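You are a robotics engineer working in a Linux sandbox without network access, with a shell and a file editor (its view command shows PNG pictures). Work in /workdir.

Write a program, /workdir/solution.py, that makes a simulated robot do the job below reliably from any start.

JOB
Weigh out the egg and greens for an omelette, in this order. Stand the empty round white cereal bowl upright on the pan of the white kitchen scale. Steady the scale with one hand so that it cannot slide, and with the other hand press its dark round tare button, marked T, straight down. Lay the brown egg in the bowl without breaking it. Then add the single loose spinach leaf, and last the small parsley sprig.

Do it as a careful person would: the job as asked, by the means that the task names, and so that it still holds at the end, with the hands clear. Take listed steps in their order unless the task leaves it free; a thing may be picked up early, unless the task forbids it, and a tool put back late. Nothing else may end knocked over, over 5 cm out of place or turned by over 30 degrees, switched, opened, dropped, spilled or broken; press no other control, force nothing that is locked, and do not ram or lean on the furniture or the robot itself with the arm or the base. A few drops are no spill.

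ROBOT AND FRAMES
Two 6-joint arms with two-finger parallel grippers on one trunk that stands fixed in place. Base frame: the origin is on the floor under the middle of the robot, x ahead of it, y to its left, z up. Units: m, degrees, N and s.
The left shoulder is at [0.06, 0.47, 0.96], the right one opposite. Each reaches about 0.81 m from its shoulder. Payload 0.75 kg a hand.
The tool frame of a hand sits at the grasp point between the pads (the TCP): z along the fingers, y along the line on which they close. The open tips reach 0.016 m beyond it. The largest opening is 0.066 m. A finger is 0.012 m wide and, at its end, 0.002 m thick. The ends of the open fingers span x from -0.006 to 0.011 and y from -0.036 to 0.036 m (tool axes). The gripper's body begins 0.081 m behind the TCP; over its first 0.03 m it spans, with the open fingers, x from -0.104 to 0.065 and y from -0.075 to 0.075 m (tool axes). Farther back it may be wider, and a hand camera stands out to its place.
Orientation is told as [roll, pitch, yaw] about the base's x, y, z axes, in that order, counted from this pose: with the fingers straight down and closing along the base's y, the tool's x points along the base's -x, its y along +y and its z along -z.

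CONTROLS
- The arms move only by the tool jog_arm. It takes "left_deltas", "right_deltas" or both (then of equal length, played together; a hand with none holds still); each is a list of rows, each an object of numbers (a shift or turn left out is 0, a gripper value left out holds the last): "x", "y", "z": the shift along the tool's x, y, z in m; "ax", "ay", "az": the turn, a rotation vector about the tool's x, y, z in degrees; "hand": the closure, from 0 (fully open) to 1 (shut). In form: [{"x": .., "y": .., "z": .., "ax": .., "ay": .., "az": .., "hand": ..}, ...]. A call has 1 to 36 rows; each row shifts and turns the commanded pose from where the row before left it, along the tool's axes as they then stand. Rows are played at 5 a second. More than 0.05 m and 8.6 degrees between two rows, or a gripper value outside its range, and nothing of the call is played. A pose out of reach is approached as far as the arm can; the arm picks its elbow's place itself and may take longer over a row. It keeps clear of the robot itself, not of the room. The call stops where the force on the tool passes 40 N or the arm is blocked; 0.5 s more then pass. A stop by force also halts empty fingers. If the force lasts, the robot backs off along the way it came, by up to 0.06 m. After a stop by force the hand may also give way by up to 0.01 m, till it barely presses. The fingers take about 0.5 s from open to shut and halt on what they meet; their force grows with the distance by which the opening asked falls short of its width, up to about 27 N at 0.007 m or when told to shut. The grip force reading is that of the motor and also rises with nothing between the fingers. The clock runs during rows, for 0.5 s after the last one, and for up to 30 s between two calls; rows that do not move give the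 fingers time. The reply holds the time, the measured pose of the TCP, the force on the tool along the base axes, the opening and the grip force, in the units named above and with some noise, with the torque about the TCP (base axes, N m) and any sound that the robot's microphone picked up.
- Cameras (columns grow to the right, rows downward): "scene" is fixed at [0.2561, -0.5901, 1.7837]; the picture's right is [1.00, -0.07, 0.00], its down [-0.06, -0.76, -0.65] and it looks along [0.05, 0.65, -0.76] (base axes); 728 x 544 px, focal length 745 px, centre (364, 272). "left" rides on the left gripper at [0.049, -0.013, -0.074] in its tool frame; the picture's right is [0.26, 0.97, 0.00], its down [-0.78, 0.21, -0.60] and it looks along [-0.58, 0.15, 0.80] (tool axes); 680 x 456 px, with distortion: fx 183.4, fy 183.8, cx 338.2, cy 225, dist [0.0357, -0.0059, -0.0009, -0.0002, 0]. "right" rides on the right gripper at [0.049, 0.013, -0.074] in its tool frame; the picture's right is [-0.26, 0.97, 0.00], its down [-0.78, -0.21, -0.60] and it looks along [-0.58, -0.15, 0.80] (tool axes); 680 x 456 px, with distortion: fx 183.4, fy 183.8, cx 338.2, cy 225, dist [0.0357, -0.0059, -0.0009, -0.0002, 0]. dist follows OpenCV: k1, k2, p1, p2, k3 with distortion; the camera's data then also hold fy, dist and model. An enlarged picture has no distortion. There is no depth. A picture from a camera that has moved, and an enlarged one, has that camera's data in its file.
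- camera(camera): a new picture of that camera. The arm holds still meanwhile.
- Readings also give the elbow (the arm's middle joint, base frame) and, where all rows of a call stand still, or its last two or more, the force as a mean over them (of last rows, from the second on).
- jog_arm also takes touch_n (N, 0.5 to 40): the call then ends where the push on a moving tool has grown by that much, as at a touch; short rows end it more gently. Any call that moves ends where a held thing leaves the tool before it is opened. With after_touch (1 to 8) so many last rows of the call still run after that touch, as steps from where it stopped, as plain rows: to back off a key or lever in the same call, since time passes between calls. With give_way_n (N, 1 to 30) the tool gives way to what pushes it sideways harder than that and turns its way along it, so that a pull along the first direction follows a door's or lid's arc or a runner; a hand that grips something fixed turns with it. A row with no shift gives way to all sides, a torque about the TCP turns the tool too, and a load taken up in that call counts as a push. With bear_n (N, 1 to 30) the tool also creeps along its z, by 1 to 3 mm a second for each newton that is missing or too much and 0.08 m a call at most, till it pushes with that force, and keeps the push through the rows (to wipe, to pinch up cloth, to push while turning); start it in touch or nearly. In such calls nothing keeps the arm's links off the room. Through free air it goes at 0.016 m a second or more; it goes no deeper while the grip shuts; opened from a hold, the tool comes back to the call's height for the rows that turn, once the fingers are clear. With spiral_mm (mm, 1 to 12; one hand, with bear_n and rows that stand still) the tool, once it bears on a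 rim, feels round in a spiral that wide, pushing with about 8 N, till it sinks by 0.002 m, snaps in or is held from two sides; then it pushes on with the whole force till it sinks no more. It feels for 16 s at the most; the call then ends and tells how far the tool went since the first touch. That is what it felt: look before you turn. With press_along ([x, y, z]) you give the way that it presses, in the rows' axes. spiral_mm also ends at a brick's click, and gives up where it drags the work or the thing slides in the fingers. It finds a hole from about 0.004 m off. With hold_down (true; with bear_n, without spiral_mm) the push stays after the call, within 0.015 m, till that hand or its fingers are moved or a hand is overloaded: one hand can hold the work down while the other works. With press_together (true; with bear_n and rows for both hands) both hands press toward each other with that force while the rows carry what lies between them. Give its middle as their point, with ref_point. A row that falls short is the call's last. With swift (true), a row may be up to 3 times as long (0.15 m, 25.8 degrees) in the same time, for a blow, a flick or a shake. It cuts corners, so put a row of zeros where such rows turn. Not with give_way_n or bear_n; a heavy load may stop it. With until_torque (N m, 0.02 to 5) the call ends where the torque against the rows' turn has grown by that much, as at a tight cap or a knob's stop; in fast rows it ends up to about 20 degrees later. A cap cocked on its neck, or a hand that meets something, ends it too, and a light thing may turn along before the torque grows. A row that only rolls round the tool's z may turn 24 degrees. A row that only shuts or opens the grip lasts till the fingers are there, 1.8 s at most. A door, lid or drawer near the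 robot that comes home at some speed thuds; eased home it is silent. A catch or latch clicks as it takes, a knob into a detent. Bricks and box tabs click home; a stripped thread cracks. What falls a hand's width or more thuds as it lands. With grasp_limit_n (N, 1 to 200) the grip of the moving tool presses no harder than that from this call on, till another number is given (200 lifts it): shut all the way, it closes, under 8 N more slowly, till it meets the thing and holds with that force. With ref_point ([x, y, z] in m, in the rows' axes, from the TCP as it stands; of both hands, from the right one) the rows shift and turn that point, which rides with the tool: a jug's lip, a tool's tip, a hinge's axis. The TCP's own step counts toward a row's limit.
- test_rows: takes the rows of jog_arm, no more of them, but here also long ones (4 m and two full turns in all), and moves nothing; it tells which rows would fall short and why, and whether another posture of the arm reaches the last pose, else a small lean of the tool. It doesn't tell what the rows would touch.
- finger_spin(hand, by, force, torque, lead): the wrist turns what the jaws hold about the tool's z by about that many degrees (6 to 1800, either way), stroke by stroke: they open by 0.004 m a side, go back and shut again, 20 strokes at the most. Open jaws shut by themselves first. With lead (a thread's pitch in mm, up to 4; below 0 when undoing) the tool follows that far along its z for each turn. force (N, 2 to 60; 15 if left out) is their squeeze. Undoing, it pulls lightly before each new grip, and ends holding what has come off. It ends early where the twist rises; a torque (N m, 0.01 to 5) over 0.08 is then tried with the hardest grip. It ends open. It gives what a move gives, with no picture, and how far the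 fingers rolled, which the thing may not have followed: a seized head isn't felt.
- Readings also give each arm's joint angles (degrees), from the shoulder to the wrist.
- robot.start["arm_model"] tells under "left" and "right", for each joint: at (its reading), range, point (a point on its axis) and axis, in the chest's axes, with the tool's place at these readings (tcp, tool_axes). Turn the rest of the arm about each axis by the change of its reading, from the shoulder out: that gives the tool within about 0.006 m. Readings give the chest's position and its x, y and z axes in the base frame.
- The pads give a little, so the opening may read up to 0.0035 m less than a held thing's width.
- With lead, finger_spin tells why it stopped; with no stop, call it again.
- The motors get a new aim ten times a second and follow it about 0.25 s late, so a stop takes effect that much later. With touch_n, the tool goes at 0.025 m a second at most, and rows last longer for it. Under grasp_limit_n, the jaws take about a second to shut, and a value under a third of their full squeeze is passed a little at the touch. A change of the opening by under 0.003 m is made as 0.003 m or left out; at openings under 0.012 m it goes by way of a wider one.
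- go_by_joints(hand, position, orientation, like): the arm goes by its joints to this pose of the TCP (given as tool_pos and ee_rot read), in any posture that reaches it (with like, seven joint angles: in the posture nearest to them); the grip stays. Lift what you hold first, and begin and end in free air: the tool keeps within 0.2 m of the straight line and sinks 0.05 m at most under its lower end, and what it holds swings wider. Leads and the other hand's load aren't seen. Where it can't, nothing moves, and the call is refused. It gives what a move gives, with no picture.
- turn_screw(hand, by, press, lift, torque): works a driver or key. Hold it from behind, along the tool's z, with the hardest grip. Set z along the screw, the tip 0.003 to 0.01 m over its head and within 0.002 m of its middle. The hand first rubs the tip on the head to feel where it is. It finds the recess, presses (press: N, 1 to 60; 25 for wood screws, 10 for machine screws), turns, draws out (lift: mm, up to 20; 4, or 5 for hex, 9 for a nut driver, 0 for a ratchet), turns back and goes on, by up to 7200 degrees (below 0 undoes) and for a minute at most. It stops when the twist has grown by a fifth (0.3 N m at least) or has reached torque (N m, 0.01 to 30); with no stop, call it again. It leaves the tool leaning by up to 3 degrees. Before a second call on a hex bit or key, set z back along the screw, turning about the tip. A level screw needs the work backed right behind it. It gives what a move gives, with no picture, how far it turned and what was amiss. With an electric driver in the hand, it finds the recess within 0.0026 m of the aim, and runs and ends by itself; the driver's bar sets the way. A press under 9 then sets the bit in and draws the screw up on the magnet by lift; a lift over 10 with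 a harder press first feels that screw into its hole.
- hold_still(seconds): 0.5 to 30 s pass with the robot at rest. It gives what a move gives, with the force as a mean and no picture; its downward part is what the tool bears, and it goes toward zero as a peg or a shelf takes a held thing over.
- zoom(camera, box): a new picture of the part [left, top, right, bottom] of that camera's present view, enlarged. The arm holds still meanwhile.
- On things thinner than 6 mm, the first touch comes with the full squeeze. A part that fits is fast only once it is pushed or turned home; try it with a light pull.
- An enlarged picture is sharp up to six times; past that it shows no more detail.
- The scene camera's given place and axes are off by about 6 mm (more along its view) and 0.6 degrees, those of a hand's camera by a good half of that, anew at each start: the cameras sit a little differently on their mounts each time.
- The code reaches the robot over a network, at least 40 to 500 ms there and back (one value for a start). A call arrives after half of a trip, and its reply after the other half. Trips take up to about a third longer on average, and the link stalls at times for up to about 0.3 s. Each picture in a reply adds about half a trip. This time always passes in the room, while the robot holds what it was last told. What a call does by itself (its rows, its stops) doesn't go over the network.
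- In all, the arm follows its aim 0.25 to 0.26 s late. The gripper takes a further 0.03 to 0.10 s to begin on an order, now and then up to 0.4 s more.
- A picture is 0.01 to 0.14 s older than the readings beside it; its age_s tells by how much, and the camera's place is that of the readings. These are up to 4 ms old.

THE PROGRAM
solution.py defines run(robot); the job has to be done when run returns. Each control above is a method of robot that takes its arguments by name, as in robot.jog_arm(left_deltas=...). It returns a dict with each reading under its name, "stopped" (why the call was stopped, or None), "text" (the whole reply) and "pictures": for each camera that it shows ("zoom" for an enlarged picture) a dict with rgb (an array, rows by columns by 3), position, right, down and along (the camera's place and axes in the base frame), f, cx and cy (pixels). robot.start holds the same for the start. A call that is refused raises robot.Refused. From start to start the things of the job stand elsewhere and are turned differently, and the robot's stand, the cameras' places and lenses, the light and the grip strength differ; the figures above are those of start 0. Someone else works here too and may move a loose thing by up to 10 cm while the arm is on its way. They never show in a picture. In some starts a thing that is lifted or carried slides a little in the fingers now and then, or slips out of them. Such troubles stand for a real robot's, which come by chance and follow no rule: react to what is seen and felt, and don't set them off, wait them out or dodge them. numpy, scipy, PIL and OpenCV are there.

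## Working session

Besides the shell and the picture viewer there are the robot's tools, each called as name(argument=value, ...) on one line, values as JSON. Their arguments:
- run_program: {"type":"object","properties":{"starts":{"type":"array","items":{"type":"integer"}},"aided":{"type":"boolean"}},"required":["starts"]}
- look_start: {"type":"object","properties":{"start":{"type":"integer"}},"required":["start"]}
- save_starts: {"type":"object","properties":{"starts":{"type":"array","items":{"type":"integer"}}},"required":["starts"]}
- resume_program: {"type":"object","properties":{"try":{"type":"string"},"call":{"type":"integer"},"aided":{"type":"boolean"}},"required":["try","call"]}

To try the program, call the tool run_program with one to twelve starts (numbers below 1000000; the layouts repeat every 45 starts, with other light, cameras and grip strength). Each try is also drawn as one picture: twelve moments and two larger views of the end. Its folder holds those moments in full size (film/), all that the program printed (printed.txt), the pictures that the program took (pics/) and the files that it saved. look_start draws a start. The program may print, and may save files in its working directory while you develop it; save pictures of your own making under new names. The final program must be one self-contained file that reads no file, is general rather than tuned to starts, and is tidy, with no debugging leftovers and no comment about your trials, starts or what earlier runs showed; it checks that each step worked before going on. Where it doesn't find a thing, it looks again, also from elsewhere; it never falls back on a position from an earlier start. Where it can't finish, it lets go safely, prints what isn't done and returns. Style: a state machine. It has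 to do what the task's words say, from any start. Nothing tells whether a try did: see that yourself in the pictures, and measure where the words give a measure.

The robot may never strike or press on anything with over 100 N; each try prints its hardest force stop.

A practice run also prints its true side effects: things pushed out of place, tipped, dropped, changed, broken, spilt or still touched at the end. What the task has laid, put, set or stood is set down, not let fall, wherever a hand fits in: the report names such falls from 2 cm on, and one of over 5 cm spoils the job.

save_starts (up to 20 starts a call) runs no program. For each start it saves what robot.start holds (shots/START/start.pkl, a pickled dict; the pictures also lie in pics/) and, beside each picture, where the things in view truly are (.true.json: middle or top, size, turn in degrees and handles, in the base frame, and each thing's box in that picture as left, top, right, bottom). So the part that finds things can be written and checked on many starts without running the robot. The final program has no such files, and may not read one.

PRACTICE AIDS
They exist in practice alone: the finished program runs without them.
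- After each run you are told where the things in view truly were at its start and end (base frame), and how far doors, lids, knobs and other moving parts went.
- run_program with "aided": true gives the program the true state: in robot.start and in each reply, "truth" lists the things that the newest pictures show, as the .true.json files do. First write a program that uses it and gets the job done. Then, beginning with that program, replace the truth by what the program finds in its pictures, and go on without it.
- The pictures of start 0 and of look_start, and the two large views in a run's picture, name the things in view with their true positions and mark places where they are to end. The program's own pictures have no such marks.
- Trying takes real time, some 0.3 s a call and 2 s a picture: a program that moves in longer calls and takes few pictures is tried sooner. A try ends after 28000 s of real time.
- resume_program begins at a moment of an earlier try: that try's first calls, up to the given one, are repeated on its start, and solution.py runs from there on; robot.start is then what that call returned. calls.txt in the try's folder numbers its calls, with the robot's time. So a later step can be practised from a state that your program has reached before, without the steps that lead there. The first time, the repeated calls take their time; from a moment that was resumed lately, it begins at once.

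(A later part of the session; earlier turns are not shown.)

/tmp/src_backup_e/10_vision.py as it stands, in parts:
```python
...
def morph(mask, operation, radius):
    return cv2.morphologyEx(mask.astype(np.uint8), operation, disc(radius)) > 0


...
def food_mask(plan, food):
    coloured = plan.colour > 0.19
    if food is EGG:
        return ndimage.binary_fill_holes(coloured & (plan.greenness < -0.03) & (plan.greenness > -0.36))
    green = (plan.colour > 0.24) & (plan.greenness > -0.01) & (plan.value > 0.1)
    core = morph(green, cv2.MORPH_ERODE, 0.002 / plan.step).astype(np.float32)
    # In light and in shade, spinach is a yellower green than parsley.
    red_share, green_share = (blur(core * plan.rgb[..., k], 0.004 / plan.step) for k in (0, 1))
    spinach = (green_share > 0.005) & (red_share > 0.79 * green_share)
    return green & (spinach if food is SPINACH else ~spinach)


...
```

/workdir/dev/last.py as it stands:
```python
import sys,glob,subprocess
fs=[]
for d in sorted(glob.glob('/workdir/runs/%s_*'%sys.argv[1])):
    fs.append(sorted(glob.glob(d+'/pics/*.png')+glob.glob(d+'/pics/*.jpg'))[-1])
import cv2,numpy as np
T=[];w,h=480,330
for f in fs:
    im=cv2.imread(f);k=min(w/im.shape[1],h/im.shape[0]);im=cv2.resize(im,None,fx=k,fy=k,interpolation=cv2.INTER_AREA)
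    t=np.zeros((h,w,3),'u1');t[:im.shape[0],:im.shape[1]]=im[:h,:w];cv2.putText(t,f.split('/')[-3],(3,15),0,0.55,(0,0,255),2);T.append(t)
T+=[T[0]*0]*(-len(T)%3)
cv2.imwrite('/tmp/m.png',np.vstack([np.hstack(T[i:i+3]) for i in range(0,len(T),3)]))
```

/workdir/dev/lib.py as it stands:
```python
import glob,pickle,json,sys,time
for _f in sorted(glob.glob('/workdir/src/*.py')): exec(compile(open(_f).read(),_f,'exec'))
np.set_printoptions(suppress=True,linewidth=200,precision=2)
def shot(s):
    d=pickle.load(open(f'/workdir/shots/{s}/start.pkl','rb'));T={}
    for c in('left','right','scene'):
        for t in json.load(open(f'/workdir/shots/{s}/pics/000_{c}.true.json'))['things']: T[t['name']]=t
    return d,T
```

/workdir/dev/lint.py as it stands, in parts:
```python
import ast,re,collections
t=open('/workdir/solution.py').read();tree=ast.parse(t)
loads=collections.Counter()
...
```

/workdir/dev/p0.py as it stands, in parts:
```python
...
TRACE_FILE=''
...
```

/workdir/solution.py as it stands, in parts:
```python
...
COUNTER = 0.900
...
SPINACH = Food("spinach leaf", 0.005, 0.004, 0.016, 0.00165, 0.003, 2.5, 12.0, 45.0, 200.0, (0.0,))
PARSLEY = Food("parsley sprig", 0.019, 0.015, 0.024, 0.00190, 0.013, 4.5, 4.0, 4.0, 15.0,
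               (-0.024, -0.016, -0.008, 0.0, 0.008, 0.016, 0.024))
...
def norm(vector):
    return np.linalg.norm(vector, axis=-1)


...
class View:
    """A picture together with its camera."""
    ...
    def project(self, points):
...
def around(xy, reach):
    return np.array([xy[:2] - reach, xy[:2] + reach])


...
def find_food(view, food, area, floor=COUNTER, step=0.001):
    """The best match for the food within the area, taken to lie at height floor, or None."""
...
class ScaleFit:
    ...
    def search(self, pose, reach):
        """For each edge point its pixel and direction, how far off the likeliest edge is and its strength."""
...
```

```bash
cd /workdir && cat dev/p0.py | head -20; cat > dev/st.py <<'E'
import sys,glob,re,pickle
src=open('/workdir/solution.py').read();exec(src);TRACE_FILE=""
def load(p):
    v=View.__new__(View);v.__dict__.update(pickle.load(open(p+'.pkl','rb')));v.rgb=cv2.imread(p+'.jpg')[...,::-1];return v
T=[]
for d in sys.argv[1:]:
    L=open('/workdir/runs/%s/log.txt'%d).read().splitlines()
    k=max(i for i,l in enumerate(L) if l.startswith('===== PICK parsley'))
    j=next(i for i in range(k,len(L)) if L[i].startswith('  look'))
    name=L[j].split()[-1];xy=np.array([float(x) for x in re.search(r'array\(\[\s*(\S+?)\s*,\s*(\S+?)\s*\]',L[j+1]).groups()])
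    v=load('/workdir/runs/%s/%s'%(d,name));s=find_food(v,PARSLEY,around(xy,0.09),COUNTER,0.0007)
    im=v.rgb[...,::-1].copy()
    for b in s.balls:
        p=v.project(b[:3]);r=norm(v.project(b[:3]+[b[3],0,0])-p);cv2.circle(im,tuple(int(x) for x in p),int(r),(0,0,255),1)
    im=cv2.resize(im,(480,322));cv2.putText(im,d,(3,15),0,0.55,(0,0,255),2);T.append(im)
    j=next(i for i in range(k,len(L)) if L[i].startswith('goal') and 'RELAY' not in L[i]);j=next(i for i in range(j,len(L)) if L[i].startswith('  look'))
    T.append(cv2.resize(cv2.imread('/workdir/runs/%s/%s.jpg'%(d,L[j].split()[-1])),(480,322)))
    T.append(cv2.resize(cv2.imread(sorted(glob.glob('/workdir/runs/%s/v*.jpg'%d))[-1]),(480,322)))
cv2.imwrite('/tmp/m.png',np.vstack([np.hstack(T[i:i+3]) for i in range(0,len(T),3)]))
E
python3 dev/st.py 039_start110 030_start70 030_start74 031_start87
```

```text
exec(open('/workdir/dev/lib.py').read())
TRACE_FILE=''
class R: pass
def world(s):
    d,T=shot(s);r=R();r.start=d
    v=View(d['pictures']['scene'])
    scale=Scale(np.array(T['kitchen scale']['centre'][:2]),np.radians(T['kitchen scale']['yaw']-90))
    off=scale.xy-find_scale(v,WORK_AREA)[0].xy
    seen={}
    for f in FOODS:
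        g=find_food(v,f,WORK_AREA);seen[f]=g.moved(g.xy+off,0,COUNTER)
    return (Arm(r,'left'),Arm(r,'right')),scale,at(T['cereal bowl']['centre'],COUNTER),seen
def say(c):
    if not c: return '   -----      '
    z=c.pose.axes[:,2];L=norm(c.pose.point-HAND*z-c.arm.shoulder)
    return '%s%4.1f %2.0f° .%03.0f'%(c.arm.side[0].upper(),c.cost,np.degrees(np.arccos(-z[2])),L*1000)
```

View /tmp/m.png

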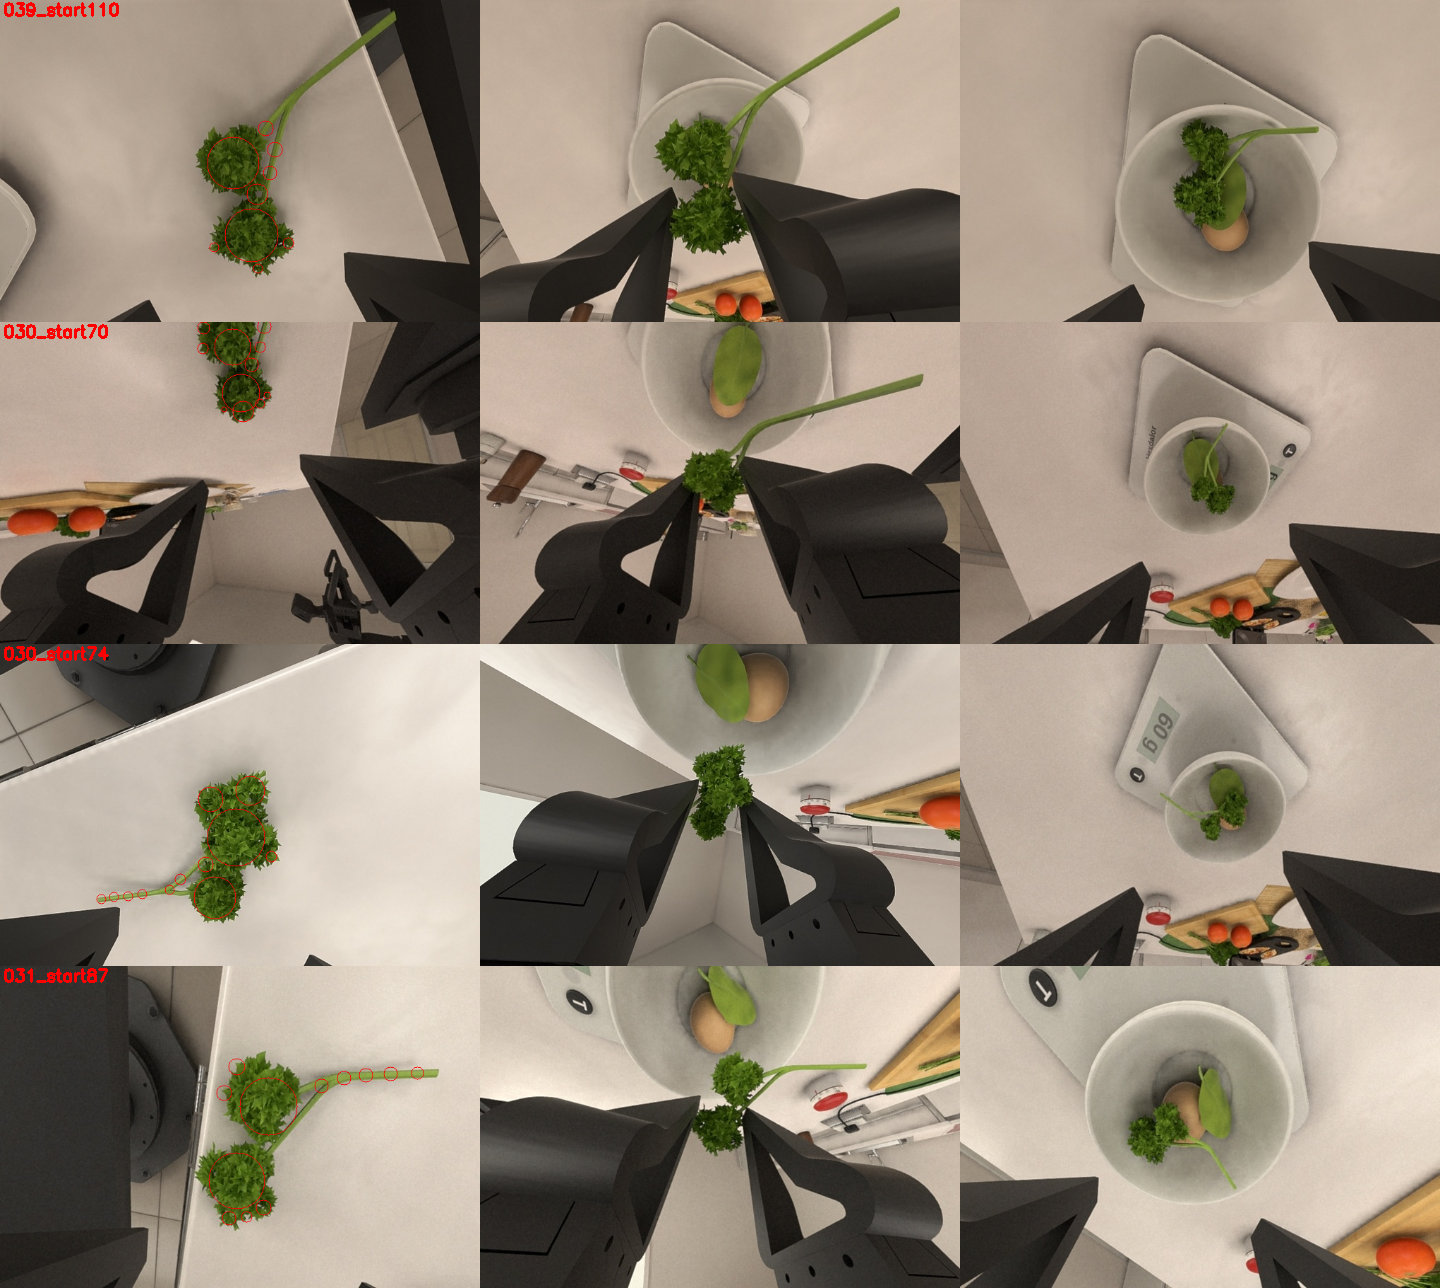

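```bash
cd /workdir && cp solution.py /tmp/sol_old.py && python3 - <<'E'
p='src/10_vision.py';t=open(p).read()
a='''    # In light and in shade, spinach is a yellower green than parsley.
'''
assert a in t
t=t.replace(a,'''    # In light and in shade, spinach is a yellower green than parsley, whose stalk is told by its thinness.
''')
t=t.replace('''    return green & (spinach if food is SPINACH else ~spinach)
''','''    return green & (spinach if food is SPINACH else ~(spinach & morph(green, cv2.MORPH_OPEN, 0.0035 / plan.step)))
''')
open(p,'w').write(t)
E
python3 build.py; cat > dev/st2.py <<'E'
import sys,glob,re,pickle,numpy as np,cv2
from multiprocessing import Pool
M=[]
for f in ('/tmp/sol_old.py','/workdir/solution.py'):
    import types;m=types.ModuleType('m%d'%len(M));sys.modules[m.__name__]=m;exec(open(f).read(),m.__dict__);m.TRACE_FILE="";M.append(m)
def load(m,p):
    v=m.View.__new__(m.View);v.__dict__.update(pickle.load(open(p+'.pkl','rb')));v.rgb=cv2.imread(p+'.jpg')[...,::-1];return v
def one(d):
    L=open(d+'/log.txt').read().splitlines();out=[];name=None
    for l in L:
        if l.startswith('  look'): name=l.split()[-1]
        if l.startswith('=====') : st=l
        m=re.match(r'food parsley sprig \(array\(\[\s*(\S+?)\s*,\s*(\S+?)\s*\]\).*, (?:np.float64\()?([\d.]+)\)?\)$',l)
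        if m and name and 'parsley' in st:
            xy=np.array([float(m[1]),float(m[2])]);fl=float(m[3]);fl=0.9 if abs(fl-.9)<1e-6 else fl;r=[]
            for k in M:
                s=k.find_food(load(k,d+'/'+name),k.PARSLEY,k.around(xy,0.09),fl,0.0007)
                r.append(None if s is None else (s.xy,np.max(np.linalg.norm(s.balls[:,:2]-s.xy,axis=1)),len(s.balls),s.whole))
            out.append((d[-12:],name,fl,r))
    return out
ds=[d for p in sys.argv[1:] for d in sorted(glob.glob('/workdir/runs/%s_*'%p))]
R=[x for o in Pool(4).map(one,ds) for x in o]
print(len(R))
for d,n,fl,(a,b) in R:
    if a is None or b is None: print(d,n,fl,a,b)
    elif np.linalg.norm(a[0]-b[0])>0.001 or abs(a[1]-b[1])>0.008 or a[3]!=b[3]: print(d,n,'%.3f'%fl,'shift %.1f reach %.0f->%.0f balls %d->%d'%(1000*np.linalg.norm(a[0]-b[0]),1000*a[1],1000*b[1],a[2],b[2]),a[3],b[3])
for k in (0,1): print(np.percentile([r[3][k][1] for r in R if r[2]==.9 and r[3][k]],[2,5,10,25,50,75,95,100]).round(3), np.percentile([r[3][k][2] for r in R if r[2]==.9 and r[3][k]],[5,50,75,95,100]))
E
python3 dev/st2.py 030 031 032 039 040
```

```text
built 2038 lines
245
/030_start68 v025 0.900 shift 0.0 reach 36->78 balls 11->16 True True
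/030_start68 v027 0.900 shift 0.0 reach 36->78 balls 6->12 True True
/030_start68 v029 0.934 shift 0.0 reach 32->90 balls 14->21 True True
/030_start69 v029 0.900 shift 0.0 reach 33->73 balls 8->12 False False
/030_start69 v030 0.900 shift 0.0 reach 32->69 balls 10->14 False False
/030_start69 v031 0.900 shift 0.0 reach 33->73 balls 11->15 False False
/030_start69 v032 0.900 shift 0.0 reach 35->74 balls 10->14 False False
/030_start69 v033 0.900 shift 0.0 reach 33->72 balls 9->13 False False
/030_start69 v035 0.900 shift 0.0 reach 37->76 balls 10->14 False False
/030_start69 v037 0.900 shift 0.0 reach 33->76 balls 9->14 False False
/030_start69 v038 0.900 shift 0.0 reach 39->70 balls 10->12 False False
/030_start69 v041 0.934 shift 0.2 reach 34->92 balls 10->17 True True
/030_start70 v032 0.900 shift 0.0 reach 32->75 balls 8->13 True True
/030_start71 v031 0.900 shift 0.0 reach 37->70 balls 11->14 True True
/030_start71 v032 0.900 shift 0.0 reach 39->66 balls 8->11 True True
/030_start71 v033 0.900 shift 0.0 reach 36->73 balls 10->15 True True
/030_start72 v037 0.900 shift 0.0 reach 31->70 balls 8->13 True True
/030_start72 v038 0.900 shift 0.0 reach 36->70 balls 8->12 True True
/030_start73 v031 0.934 shift 0.1 reach 38->123 balls 5->15 True True
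/030_start74 v034 0.934 shift 0.0 reach 38->87 balls 14->20 True True
/030_start75 v030 0.900 shift 0.0 reach 33->78 balls 8->14 True True
/030_start75 v032 0.934 shift 0.2 reach 38->91 balls 12->18 True True
/030_start77 v032 0.900 shift 0.0 reach 37->75 balls 11->15 True True
/030_start77 v036 0.934 shift 0.0 reach 38->112 balls 13->22 True True
/030_start78 v034 0.900 shift 0.0 reach 31->72 balls 9->14 True True
/030_start78 v035 0.900 shift 0.0 reach 37->70 balls 9->13 True True
/030_start79 v031 0.900 shift 0.0 reach 31->71 balls 10->14 True True
/030_start79 v035 0.934 shift 0.0 reach 26->119 balls 8->17 True True
/031_start80 v025 0.900 shift 0.0 reach 37->74 balls 10->14 True True
/031_start80 v029 0.950 shift 1.0 reach 26->68 balls 10->16 True True
/031_start81 v043 0.900 shift 0.0 reach 32->78 balls 9->15 True True
/031_start82 v029 0.900 shift 0.0 reach 32->77 balls 9->15 True True
/031_start83 v032 0.950 shift 0.0 reach 31->73 balls 8->13 True True
/031_start85 v028 0.900 shift 0.0 reach 36->71 balls 10->14 False False
/031_start85 v035 0.950 shift 0.0 reach 37->83 balls 11->15 True True
/031_start86 v027 0.900 shift 0.0 reach 32->75 balls 8->13 False False
/031_start87 v039 0.950 shift 0.0 reach 30->91 balls 10->18 True True
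/031_start88 v028 0.900 shift 0.0 reach 43->81 balls 13->18 True True
/031_start88 v030 0.950 shift 0.0 reach 40->88 balls 10->16 True True
/031_start89 v031 0.950 shift 0.1 reach 44->106 balls 7->15 True True
/031_start90 v036 0.900 shift 0.0 reach 31->78 balls 11->17 True True
/031_start90 v037 0.900 shift 0.0 reach 36->78 balls 10->15 True True
/031_start90 v038 0.900 shift 0.0 reach 32->77 balls 7->13 True True
/031_start90 v040 0.950 shift 0.0 reach 42->87 balls 8->13 True True
/031_start98 v029 0.950 shift 0.0 reach 40->83 balls 10->16 True True
032_start115 v034 0.950 shift 0.0 reach 32->77 balls 12->18 True True
032_start116 v033 0.900 shift 0.0 reach 36->79 balls 8->13 True True
032_start116 v034 0.900 shift 0.0 reach 38->73 balls 11->15 True True
032_start116 v035 0.900 shift 0.0 reach 35->75 balls 11->16 True True
032_start117 v033 0.900 shift 0.0 reach 31->76 balls 11->16 True True
032_start117 v034 0.900 shift 0.0 reach 37->70 balls 8->13 True True
032_start119 v025 0.900 shift 0.0 reach 35->73 balls 10->14 True True
032_start123 v029 0.900 shift 0.0 reach 32->72 balls 9->14 True True
032_start123 v030 0.900 shift 0.0 reach 33->77 balls 9->14 True True
032_start126 v035 0.900 shift 0.0 reach 33->78 balls 8->14 True True
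032_start126 v036 0.900 shift 0.0 reach 32->70 balls 8->13 True True
032_start129 v031 0.900 shift 0.0 reach 35->69 balls 10->15 True True
032_start134 v028 0.950 shift 0.1 reach 44->68 balls 12->16 True True
/032_start91 v030 0.950 shift 0.0 reach 43->81 balls 12->16 True True
039_start101 v026 0.900 shift 0.0 reach 39->77 balls 10->15 True True
039_start106 v034 0.900 shift 0.0 reach 36->77 balls 10->16 False False
039_start106 v038 0.950 shift 1.1 reach 40->90 balls 8->16 True True
039_start110 v032 0.900 shift 0.0 reach 33->78 balls 9->13 True True
039_start110 v033 0.900 shift 0.0 reach 34->77 balls 9->14 True True
039_start110 v036 0.950 shift 0.0 reach 37->80 balls 12->19 True True
039_start120 v026 0.900 shift 0.0 reach 37->79 balls 10->15 True True
039_start120 v029 0.950 shift 1.3 reach 37->99 balls 8->15 True True
039_start122 v032 0.900 shift 0.0 reach 38->76 balls 10->14 True True
039_start122 v033 0.900 shift 0.0 reach 32->77 balls 9->14 True True
039_start128 v027 0.900 shift 0.0 reach 38->73 balls 12->17 True True
039_start128 v029 0.950 shift 0.3 reach 35->80 balls 8->13 True True
039_start130 v031 0.900 shift 0.0 reach 31->71 balls 9->14 False False
039_start131 v029 0.950 shift 0.0 reach 39->90 balls 10->16 True True
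039_start166 v055 0.950 shift 0.8 reach 29->93 balls 4->13 True True
039_start168 v029 0.900 shift 0.0 reach 32->64 balls 9->13 True True
039_start168 v033 0.950 shift 0.0 reach 29->38 balls 9->11 True True
/039_start76 v051 0.900 shift 0.0 reach 38->73 balls 10->14 True True
/039_start93 v025 0.900 shift 0.0 reach 38->72 balls 7->11 True True
/039_start93 v029 0.950 shift 0.0 reach 25->37 balls 6->7 True True
040_start201 v027 0.900 shift 0.0 reach 32->77 balls 9->15 True True
040_start201 v028 0.900 shift 0.0 reach 32->77 balls 8->14 True True
040_start201 v029 0.900 shift 0.0 reach 34->77 balls 9->14 True True
040_start202 v034 0.950 shift 0.4 reach 31->113 balls 5->14 True True
040_start203 v029 0.950 shift 0.0 reach 30->75 balls 10->16 True True
040_start204 v026 0.900 shift 0.0 reach 36->76 balls 10->15 False False
040_start204 v032 0.950 shift 0.0 reach 34->77 balls 11->17 True True
040_start205 v034 0.950 shift 0.8 reach 30->107 balls 6->15 True True
040_start206 v030 0.900 shift 0.0 reach 33->74 balls 7->12 True True
040_start206 v032 0.900 shift 0.0 reach 39->77 balls 11->15 True True
040_start206 v034 0.950 shift 0.0 reach 42->91 balls 10->17 True True
040_start207 v034 0.900 shift 0.0 reach 31->70 balls 10->15 True True
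040_start207 v036 0.900 shift 0.0 reach 32->70 balls 8->13 True True
040_start208 v033 0.950 shift 0.1 reach 30->102 balls 5->13 True True
040_start209 v030 0.950 shift 0.0 reach 30->78 balls 9->14 True True
040_start210 v029 0.900 shift 0.0 reach 34->75 balls 10->15 True True
040_start210 v030 0.900 shift 0.0 reach 41->74 balls 8->12 True True
040_start211 v053 0.900 shift 0.0 reach 35->79 balls 9->14 True True
040_start211 v057 0.950 shift 0.0 reach 42->90 balls 12->18 True True
[0.031 0.032 0.032 0.037 0.069 0.074 0.078 0.083] [ 8. 13. 14. 16. 18.]
[0.044 0.049 0.057 0.07  0.073 0.077 0.079 0.083] [11. 14. 15. 16. 18.]
```

run_program(starts=[212,213,214,215,216,217,218,219,220,221,222,223])

```text
start 212: the program ran to its end; ended at 301 s after 186 calls; force stops 0; side effects: none; picture: runs/041_start212/film.png
truly, at the start (base frame, m): cereal bowl middle [0.337, 0.166, 0.934], turned 162.0 degrees; kitchen scale pan top [0.48, -0.134, 0.918], turned -175.0 degrees; kitchen scale middle [0.478, -0.116, 0.909], turned -175.0 degrees; kitchen scale tare button middle [0.416, -0.035, 0.919], slid to -0.0 (shut 0.0, open 0.002); egg middle [0.391, -0.247, 0.919], turned -79.0 degrees; spinach leaf middle [0.286, -0.285, 0.904], turned 107.0 degrees; parsley sprig middle [0.266, -0.048, 0.921], turned 105.0 degrees; top right island drawer middle [0.477, -0.08, 0.779], slid to 0.0 (shut 0.0, open 0.475)
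truly, at the end (base frame, m): cereal bowl middle [0.485, -0.131, 0.952], turned 137.0 degrees; kitchen scale pan top [0.48, -0.134, 0.918], turned -175.0 degrees; kitchen scale middle [0.478, -0.116, 0.909], turned -175.0 degrees; kitchen scale tare button middle [0.416, -0.035, 0.919], slid to -0.0 (shut 0.0, open 0.002); egg middle [0.496, -0.125, 0.945], turned -65.0 degrees; spinach leaf middle [0.481, -0.151, 0.944], turned -15.0 degrees; parsley sprig middle [0.463, -0.126, 0.966], turned -139.0 degrees; china garlic spoon middle [0.585, 0.545, 0.916], turned -59.0 degrees; china salt spoon middle [0.636, 0.569, 0.916], turned -57.0 degrees; mushroom slice middle [0.659, 0.636, 0.955], turned -180.0 degrees; mushroom slice middle [0.667, 0.634, 0.962], turned -27.0 degrees; square dinner plate middle [0.659, 0.352, 0.914], turned -83.0 degrees; mushroom slice middle [0.658, 0.669, 0.953], turned -144.0 degrees; mushroom slice middle [0.684, 0.629, 0.952], turned -15.0 degrees; mushroom slice middle [0.666, 0.674, 0.959], turned 174.0 degrees
truly, parts that move: kitchen scale tare button slides from 0 (shut) to 2 (open) mm: -0 at the start, -0 to 2 on the way, -0 at the end; top right island drawer slides from 0 (shut) to 475 (open) mm: 0 at the start, 0 to 0 on the way, 0 at the end; dial turns from 0 (shut) to 355 (open) degrees: 0 at the start, 0 to 0 on the way, 0 at the end; second right island drawer slides from 0 (shut) to 475 (open) mm: 0 at the start, 0 to 0 on the way, 0 at the end
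All done.

start 213: the program ran to its end; ended at 297 s after 186 calls; force stops 0; side effects: none; picture: runs/041_start213/film.png
truly, at the start (base frame, m): cereal bowl middle [0.439, 0.377, 0.934], turned 23.0 degrees; kitchen scale pan top [0.511, 0.037, 0.918], turned 95.0 degrees; kitchen scale middle [0.529, 0.039, 0.909], turned 95.0 degrees; kitchen scale tare button middle [0.61, 0.101, 0.919], slid to -0.0 (shut 0.0, open 0.002); egg middle [0.466, -0.187, 0.919], turned -53.0 degrees; spinach leaf middle [0.334, -0.215, 0.904], turned -112.0 degrees; parsley sprig middle [0.311, 0.182, 0.921], turned 108.0 degrees
truly, at the end (base frame, m): cereal bowl middle [0.504, 0.038, 0.952], turned -12.0 degrees; kitchen scale pan top [0.511, 0.037, 0.918], turned 95.0 degrees; kitchen scale middle [0.529, 0.039, 0.909], turned 95.0 degrees; kitchen scale tare button middle [0.61, 0.101, 0.919], slid to -0.0 (shut 0.0, open 0.002); egg middle [0.509, 0.024, 0.945], turned 28.0 degrees; spinach leaf middle [0.483, 0.049, 0.944], turned -115.0 degrees; parsley sprig middle [0.505, 0.061, 0.966], turned 137.0 degrees
truly, parts that move: kitchen scale tare button slides from 0 (shut) to 2 (open) mm: -0 at the start, -0 to 2 on the way, -0 at the end; top right island drawer slides from 0 (shut) to 475 (open) mm: 0 at the start, 0 to 0 on the way, 0 at the end; dial turns from 0 (shut) to 355 (open) degrees: 0 at the start, 0 to 0 on the way, 0 at the end; second right island drawer slides from 0 (shut) to 475 (open) mm: 0 at the start, 0 to 0 on the way, 0 at the end
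All done.

start 214: the program ran to its end; ended at 380 s after 230 calls; force stops 0; side effects: none; picture: runs/041_start214/film.png
truly, at the start (base frame, m): cereal bowl middle [0.437, 0.317, 0.934], turned -90.0 degrees; kitchen scale pan top [0.498, 0.041, 0.918], turned 98.0 degrees; kitchen scale middle [0.516, 0.043, 0.909], turned 98.0 degrees; kitchen scale tare button middle [0.594, 0.109, 0.919], slid to -0.0 (shut 0.0, open 0.002); egg middle [0.551, -0.239, 0.919], turned 110.0 degrees; spinach leaf middle [0.325, -0.164, 0.904], turned 6.0 degrees; parsley sprig middle [0.33, 0.174, 0.921], turned -72.0 degrees
truly, at the end (base frame, m): cereal bowl middle [0.494, 0.041, 0.952], turned -115.0 degrees; kitchen scale pan top [0.498, 0.041, 0.918], turned 98.0 degrees; kitchen scale middle [0.516, 0.043, 0.909], turned 98.0 degrees; kitchen scale tare button middle [0.594, 0.109, 0.919], slid to -0.0 (shut 0.0, open 0.002); egg middle [0.504, 0.025, 0.945], turned 53.0 degrees; spinach leaf middle [0.485, 0.05, 0.951], turned -26.0 degrees; parsley sprig middle [0.467, 0.04, 0.977], turned -132.0 degrees
truly, parts that move: kitchen scale tare button slides from 0 (shut) to 2 (open) mm: -0 at the start, -0 to 2 on the way, -0 at the end; top right island drawer slides from 0 (shut) to 475 (open) mm: 0 at the start, 0 to 0 on the way, 0 at the end; dial turns from 0 (shut) to 355 (open) degrees: 0 at the start, 0 to 0 on the way, 0 at the end; second right island drawer slides from 0 (shut) to 475 (open) mm: 0 at the start, 0 to 0 on the way, 0 at the end; third right island drawer slides from 0 (shut) to 475 (open) mm: 0 at the start, 0 to 0 on the way, 0 at the end
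All done.

start 215: the program ran to its end; ended at 272 s after 159 calls; force stops 0; side effects: none; picture: runs/041_start215/film.png
truly, at the start (base frame, m): cereal bowl middle [0.43, 0.2, 0.934], turned -90.0 degrees; kitchen scale pan top [0.341, -0.028, 0.918], turned 94.0 degrees; kitchen scale middle [0.359, -0.027, 0.909], turned 94.0 degrees; kitchen scale tare button middle [0.44, 0.035, 0.919], slid to -0.0 (shut 0.0, open 0.002); egg middle [0.504, -0.264, 0.919], turned 80.0 degrees; spinach leaf middle [0.381, -0.199, 0.904], turned 54.0 degrees; parsley sprig middle [0.282, 0.182, 0.921], turned 121.0 degrees
truly, at the end (base frame, m): cereal bowl middle [0.351, -0.033, 0.952], turned -112.0 degrees; kitchen scale pan top [0.341, -0.028, 0.918], turned 95.0 degrees; kitchen scale middle [0.359, -0.027, 0.909], turned 95.0 degrees; kitchen scale tare button middle [0.44, 0.035, 0.919], slid to -0.0 (shut 0.0, open 0.002); egg middle [0.361, -0.016, 0.945], turned 143.0 degrees; spinach leaf middle [0.341, -0.045, 0.95], turned 86.0 degrees; parsley sprig middle [0.33, -0.021, 0.971], turned 40.0 degrees; china garlic spoon middle [0.585, 0.645, 0.916], turned -59.0 degrees; square dinner plate middle [0.659, 0.453, 0.914], turned -83.0 degrees; china salt spoon middle [0.635, 0.669, 0.916], turned -57.0 degrees
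truly, parts that move: kitchen scale tare button slides from 0 (shut) to 2 (open) mm: -0 at the start, -0 to 2 on the way, -0 at the end; top right island drawer slides from 0 (shut) to 475 (open) mm: 0 at the start, 0 to 0 on the way, 0 at the end; dial turns from 0 (shut) to 355 (open) degrees: 0 at the start, 0 to 0 on the way, 0 at the end; second right island drawer slides from 0 (shut) to 475 (open) mm: 0 at the start, 0 to 0 on the way, 0 at the end; third right island drawer slides from 0 (shut) to 475 (open) mm: 0 at the start, 0 to 0 on the way, 0 at the end
All done.

start 216: the program ran to its end; ended at 304 s after 201 calls; force stops 0; side effects: none; picture: runs/041_start216/film.png
truly, at the start (base frame, m): cereal bowl middle [0.49, 0.176, 0.934], turned 103.0 degrees; kitchen scale pan top [0.606, -0.13, 0.918], turned -102.0 degrees; kitchen scale middle [0.588, -0.126, 0.909], turned -102.0 degrees; kitchen scale tare button middle [0.492, -0.162, 0.919], slid to -0.0 (shut 0.0, open 0.002); egg middle [0.586, -0.251, 0.919], turned -172.0 degrees; spinach leaf middle [0.456, -0.322, 0.904], turned -43.0 degrees; parsley sprig middle [0.373, -0.014, 0.921], turned 74.0 degrees
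truly, at the end (base frame, m): cereal bowl middle [0.592, -0.139, 0.952], turned 81.0 degrees; kitchen scale pan top [0.606, -0.13, 0.918], turned -102.0 degrees; kitchen scale middle [0.588, -0.126, 0.909], turned -102.0 degrees; kitchen scale tare button middle [0.492, -0.162, 0.919], slid to -0.0 (shut 0.0, open 0.002); egg middle [0.604, -0.125, 0.945], turned 125.0 degrees; spinach leaf middle [0.586, -0.155, 0.944], turned -15.0 degrees; parsley sprig middle [0.577, -0.121, 0.982], turned -108.0 degrees
truly, parts that move: kitchen scale tare button slides from 0 (shut) to 2 (open) mm: -0 at the start, -0 to 2 on the way, -0 at the end; top right island drawer slides from 0 (shut) to 475 (open) mm: 0 at the start, 0 to 0 on the way, 0 at the end; dial turns from 0 (shut) to 355 (open) degrees: 0 at the start, 0 to 0 on the way, 0 at the end; second right island drawer slides from 0 (shut) to 475 (open) mm: 0 at the start, 0 to 0 on the way, 0 at the end; third right island drawer slides from 0 (shut) to 475 (open) mm: 0 at the start, 0 to 0 on the way, 0 at the end
All done.

start 217: the program ran to its end; ended at 296 s after 170 calls; force stops 0; side effects: none; picture: runs/041_start217/film.png
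truly, at the start (base frame, m): cereal bowl middle [0.419, 0.251, 0.934], turned 94.0 degrees; kitchen scale pan top [0.476, -0.044, 0.918], turned -90.0 degrees; kitchen scale middle [0.458, -0.044, 0.909], turned -90.0 degrees; kitchen scale tare button middle [0.372, -0.099, 0.919], slid to -0.0 (shut 0.0, open 0.002); egg middle [0.47, -0.216, 0.919], turned -116.0 degrees; spinach leaf middle [0.257, -0.156, 0.904], turned 132.0 degrees; parsley sprig middle [0.27, 0.266, 0.921], turned 72.0 degrees
truly, at the end (base frame, m): cereal bowl middle [0.484, -0.047, 0.952], turned 77.0 degrees; kitchen scale pan top [0.476, -0.044, 0.918], turned -90.0 degrees; kitchen scale middle [0.458, -0.044, 0.909], turned -90.0 degrees; kitchen scale tare button middle [0.372, -0.099, 0.919], slid to -0.0 (shut 0.0, open 0.002); egg middle [0.495, -0.038, 0.945], turned -51.0 degrees; spinach leaf middle [0.464, -0.038, 0.944], turned 91.0 degrees; parsley sprig middle [0.471, -0.05, 0.965], turned 73.0 degrees; china garlic spoon middle [0.585, 0.645, 0.916], turned -59.0 degrees; square dinner plate middle [0.659, 0.453, 0.914], turned -83.0 degrees; china salt spoon middle [0.635, 0.669, 0.916], turned -57.0 degrees
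truly, parts that move: kitchen scale tare button slides from 0 (shut) to 2 (open) mm: -0 at the start, -0 to 2 on the way, -0 at the end; top right island drawer slides from 0 (shut) to 475 (open) mm: 0 at the start, 0 to 0 on the way, 0 at the end; second right island drawer slides from 0 (shut) to 475 (open) mm: 0 at the start, 0 to 0 on the way, 0 at the end; dial turns from 0 (shut) to 355 (open) degrees: 0 at the start, 0 to 0 on the way, 0 at the end
All done.

start 218: the program ran to its end; ended at 272 s after 160 calls; force stops 0; side effects: none; picture: runs/041_start218/film.png
truly, at the start (base frame, m): cereal bowl middle [0.474, 0.174, 0.934], turned 176.0 degrees; kitchen scale pan top [0.383, -0.102, 0.918], turned 180.0 degrees; kitchen scale middle [0.383, -0.084, 0.909], turned 180.0 degrees; kitchen scale tare button middle [0.328, 0.002, 0.919], slid to -0.0 (shut 0.0, open 0.002); egg middle [0.496, -0.305, 0.919], turned 132.0 degrees; spinach leaf middle [0.368, -0.314, 0.904], turned -82.0 degrees; parsley sprig middle [0.337, 0.107, 0.921], turned -74.0 degrees
truly, at the end (base frame, m): cereal bowl middle [0.387, -0.106, 0.952], turned 150.0 degrees; kitchen scale pan top [0.383, -0.102, 0.918], turned -180.0 degrees; kitchen scale middle [0.383, -0.084, 0.909], turned -180.0 degrees; kitchen scale tare button middle [0.328, 0.002, 0.919], slid to -0.0 (shut 0.0, open 0.002); egg middle [0.4, -0.094, 0.945], turned 139.0 degrees; spinach leaf middle [0.377, -0.118, 0.951], turned -90.0 degrees; parsley sprig middle [0.377, -0.094, 0.969], turned -12.0 degrees; china garlic spoon middle [0.635, 0.595, 0.916], turned -59.0 degrees
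truly, parts that move: kitchen scale tare button slides from 0 (shut) to 2 (open) mm: -0 at the start, -0 to 2 on the way, -0 at the end; top right island drawer slides from 0 (shut) to 475 (open) mm: 0 at the start, 0 to 0 on the way, 0 at the end; second right island drawer slides from 0 (shut) to 475 (open) mm: 0 at the start, 0 to 0 on the way, 0 at the end
All done.

start 219: the program ran to its end; ended at 298 s after 187 calls; force stops 1, the hardest at 40 N; side effects: none; picture: runs/041_start219/film.png
truly, at the start (base frame, m): cereal bowl middle [0.48, 0.25, 0.934], turned -90.0 degrees; kitchen scale pan top [0.548, -0.031, 0.918], turned -91.0 degrees; kitchen scale middle [0.53, -0.031, 0.909], turned -91.0 degrees; kitchen scale tare button middle [0.443, -0.084, 0.919], slid to -0.0 (shut 0.0, open 0.002); egg middle [0.463, -0.16, 0.919], turned -74.0 degrees; spinach leaf middle [0.346, -0.103, 0.904], turned 42.0 degrees; parsley sprig middle [0.332, 0.259, 0.921], turned 83.0 degrees
truly, at the end (base frame, m): cereal bowl middle [0.538, -0.034, 0.952], turned -129.0 degrees; kitchen scale pan top [0.548, -0.031, 0.918], turned -91.0 degrees; kitchen scale middle [0.53, -0.031, 0.909], turned -91.0 degrees; kitchen scale tare button middle [0.443, -0.084, 0.919], slid to -0.0 (shut 0.0, open 0.002); egg middle [0.553, -0.024, 0.945], turned -85.0 degrees; spinach leaf middle [0.533, -0.046, 0.944], turned 6.0 degrees; parsley sprig middle [0.52, -0.05, 0.971], turned 114.0 degrees
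truly, parts that move: kitchen scale tare button slides from 0 (shut) to 2 (open) mm: -0 at the start, -0 to 2 on the way, -0 at the end; top right island drawer slides from 0 (shut) to 475 (open) mm: 0 at the start, 0 to 0 on the way, 0 at the end; second right island drawer slides from 0 (shut) to 475 (open) mm: 0 at the start, 0 to 0 on the way, 0 at the end; dial turns from 0 (shut) to 355 (open) degrees: 0 at the start, 0 to 0 on the way, 0 at the end
While laying the egg in the bowl: the right arm was stopped in row 1 (right hand): the force on the tool passed its limit at 40 N (the readings are from after the stop).
All done.

start 220: the program ran to its end; ended at 253 s after 168 calls; force stops 0; side effects: none; picture: runs/041_start220/film.png
truly, at the start (base frame, m): cereal bowl middle [0.43, 0.2, 0.934], turned -90.0 degrees; kitchen scale pan top [0.457, -0.043, 0.918], turned 177.0 degrees; kitchen scale middle [0.458, -0.025, 0.909], turned 177.0 degrees; kitchen scale tare button middle [0.407, 0.064, 0.919], slid to -0.0 (shut 0.0, open 0.002); egg middle [0.439, -0.176, 0.919], turned -174.0 degrees; spinach leaf middle [0.312, -0.194, 0.904], turned -143.0 degrees; parsley sprig middle [0.269, 0.106, 0.921], turned 66.0 degrees; top right island drawer middle [0.477, 0.02, 0.779], slid to 0.0 (shut 0.0, open 0.475)
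truly, at the end (base frame, m): cereal bowl middle [0.466, -0.049, 0.952], turned -103.0 degrees; kitchen scale pan top [0.457, -0.043, 0.918], turned 177.0 degrees; kitchen scale middle [0.458, -0.025, 0.909], turned 177.0 degrees; kitchen scale tare button middle [0.407, 0.064, 0.919], slid to -0.0 (shut 0.0, open 0.002); egg middle [0.48, -0.035, 0.946], turned 145.0 degrees; spinach leaf middle [0.463, -0.064, 0.952], turned -71.0 degrees; parsley sprig middle [0.452, -0.036, 0.967], turned 35.0 degrees; china garlic spoon middle [0.585, 0.645, 0.916], turned -59.0 degrees; square dinner plate middle [0.659, 0.453, 0.914], turned -83.0 degrees; china salt spoon middle [0.635, 0.669, 0.916], turned -57.0 degrees
truly, parts that move: kitchen scale tare button slides from 0 (shut) to 2 (open) mm: -0 at the start, -0 to 2 on the way, -0 at the end; top right island drawer slides from 0 (shut) to 475 (open) mm: 0 at the start, 0 to 0 on the way, 0 at the end; dial turns from 0 (shut) to 355 (open) degrees: 0 at the start, 0 to 0 on the way, 0 at the end
All done.

start 221: the program ran to its end; ended at 278 s after 160 calls; force stops 0; side effects: none; picture: runs/041_start221/film.png
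truly, at the start (base frame, m): cereal bowl middle [0.32, 0.293, 0.934], turned -173.0 degrees; kitchen scale pan top [0.466, 0.016, 0.918], turned 78.0 degrees; kitchen scale middle [0.484, 0.012, 0.909], turned 78.0 degrees; kitchen scale tare button middle [0.58, 0.048, 0.919], slid to -0.0 (shut 0.0, open 0.002); egg middle [0.526, -0.206, 0.919], turned 168.0 degrees; spinach leaf middle [0.271, -0.178, 0.904], turned 117.0 degrees; parsley sprig middle [0.273, 0.038, 0.921], turned -77.0 degrees; top right island drawer middle [0.477, 0.02, 0.779], slid to 0.0 (shut 0.0, open 0.475)
truly, at the end (base frame, m): cereal bowl middle [0.463, 0.005, 0.952], turned 172.0 degrees; kitchen scale pan top [0.466, 0.016, 0.918], turned 78.0 degrees; kitchen scale middle [0.484, 0.012, 0.909], turned 78.0 degrees; kitchen scale tare button middle [0.58, 0.048, 0.919], slid to -0.0 (shut 0.0, open 0.002); egg middle [0.473, 0.019, 0.945], turned 134.0 degrees; spinach leaf middle [0.453, -0.005, 0.95], turned 54.0 degrees; parsley sprig middle [0.47, -0.021, 0.974], turned -29.0 degrees; square dinner plate middle [0.659, 0.453, 0.914], turned -83.0 degrees; china salt spoon middle [0.635, 0.669, 0.916], turned -57.0 degrees
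truly, parts that move: kitchen scale tare button slides from 0 (shut) to 2 (open) mm: -0 at the start, -0 to 2 on the way, -0 at the end; top right island drawer slides from 0 (shut) to 475 (open) mm: 0 at the start, 0 to 0 on the way, 0 at the end; dial turns from 0 (shut) to 355 (open) degrees: 0 at the start, 0 to 0 on the way, 0 at the end; second right island drawer slides from 0 (shut) to 475 (open) mm: 0 at the start, 0 to 0 on the way, 0 at the end
All done.

start 222: the program ran to its end; ended at 327 s after 216 calls; force stops 0; side effects: none; picture: runs/041_start222/film.png
truly, at the start (base frame, m): cereal bowl middle [0.43, 0.25, 0.934], turned -90.0 degrees; kitchen scale pan top [0.511, 0.067, 0.918], turned -85.0 degrees; kitchen scale middle [0.493, 0.066, 0.909], turned -85.0 degrees; kitchen scale tare button middle [0.412, 0.004, 0.919], slid to -0.0 (shut 0.0, open 0.002); egg middle [0.519, -0.212, 0.919], turned 102.0 degrees; spinach leaf middle [0.316, -0.177, 0.904], turned -75.0 degrees; parsley sprig middle [0.274, 0.235, 0.921], turned 9.0 degrees; top right island drawer middle [0.477, 0.07, 0.779], slid to 0.0 (shut 0.0, open 0.475)
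truly, at the end (base frame, m): cereal bowl middle [0.506, 0.072, 0.952], turned -99.0 degrees; kitchen scale pan top [0.511, 0.067, 0.918], turned -85.0 degrees; kitchen scale middle [0.493, 0.066, 0.909], turned -85.0 degrees; kitchen scale tare button middle [0.412, 0.004, 0.919], slid to -0.0 (shut 0.0, open 0.002); egg middle [0.521, 0.058, 0.946], turned 56.0 degrees; spinach leaf middle [0.485, 0.066, 0.943], turned -69.0 degrees; parsley sprig middle [0.503, 0.096, 0.967], turned 144.0 degrees; square dinner plate middle [0.659, 0.503, 0.914], turned -83.0 degrees; china garlic spoon middle [0.585, 0.695, 0.916], turned -59.0 degrees
truly, parts that move: kitchen scale tare button slides from 0 (shut) to 2 (open) mm: -0 at the start, -0 to 2 on the way, -0 at the end; top right island drawer slides from 0 (shut) to 475 (open) mm: 0 at the start, 0 to 0 on the way, 0 at the end; dial turns from 0 (shut) to 355 (open) degrees: 0 at the start, 0 to 0 on the way, 0 at the end; second right island drawer slides from 0 (shut) to 475 (open) mm: 0 at the start, 0 to 0 on the way, 0 at the end
All done.

start 223: the program ran to its end; ended at 309 s after 191 calls; force stops 0; side effects: none; picture: runs/041_start223/film.png
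truly, at the start (base frame, m): cereal bowl middle [0.456, 0.245, 0.934], turned 178.0 degrees; kitchen scale pan top [0.518, -0.06, 0.918], turned -90.0 degrees; kitchen scale middle [0.5, -0.06, 0.909], turned -90.0 degrees; kitchen scale tare button middle [0.414, -0.115, 0.919], slid to -0.0 (shut 0.0, open 0.002); egg middle [0.56, -0.31, 0.919], turned 73.0 degrees; spinach leaf middle [0.323, -0.266, 0.904], turned -25.0 degrees; parsley sprig middle [0.396, 0.084, 0.921], turned 90.0 degrees
truly, at the end (base frame, m): cereal bowl middle [0.525, -0.068, 0.952], turned 152.0 degrees; kitchen scale pan top [0.518, -0.06, 0.918], turned -90.0 degrees; kitchen scale middle [0.5, -0.06, 0.909], turned -90.0 degrees; kitchen scale tare button middle [0.414, -0.115, 0.919], slid to -0.0 (shut 0.0, open 0.002); egg middle [0.536, -0.059, 0.945], turned 126.0 degrees; spinach leaf middle [0.504, -0.082, 0.956], turned 27.0 degrees; parsley sprig middle [0.56, -0.078, 0.972], turned 15.0 degrees; china garlic spoon middle [0.635, 0.595, 0.916], turned -59.0 degrees
truly, parts that move: kitchen scale tare button slides from 0 (shut) to 2 (open) mm: -0 at the start, -0 to 2 on the way, -0 at the end; top right island drawer slides from 0 (shut) to 475 (open) mm: 0 at the start, 0 to 0 on the way, 0 at the end; second right island drawer slides from 0 (shut) to 475 (open) mm: 0 at the start, 0 to 0 on the way, 0 at the end; dial turns from 0 (shut) to 355 (open) degrees: 0 at the start, 0 to 0 on the way, 0 at the end; third right island drawer slides from 0 (shut) to 475 (open) mm: 0 at the start, 0 to 0 on the way, 0 at the end
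All done.
```

```bash
cd /workdir && python3 dev/last.py 041 && ls && ls -d */041* 2>/dev/null | head -20
```

```text
build.py
dev
log.txt
pics
runs
shots
solution.py
src
start0
runs/041_start212
runs/041_start213
runs/041_start214
runs/041_start215
runs/041_start216
runs/041_start217
runs/041_start218
runs/041_start219
runs/041_start220
runs/041_start221
runs/041_start222
runs/041_start223
```

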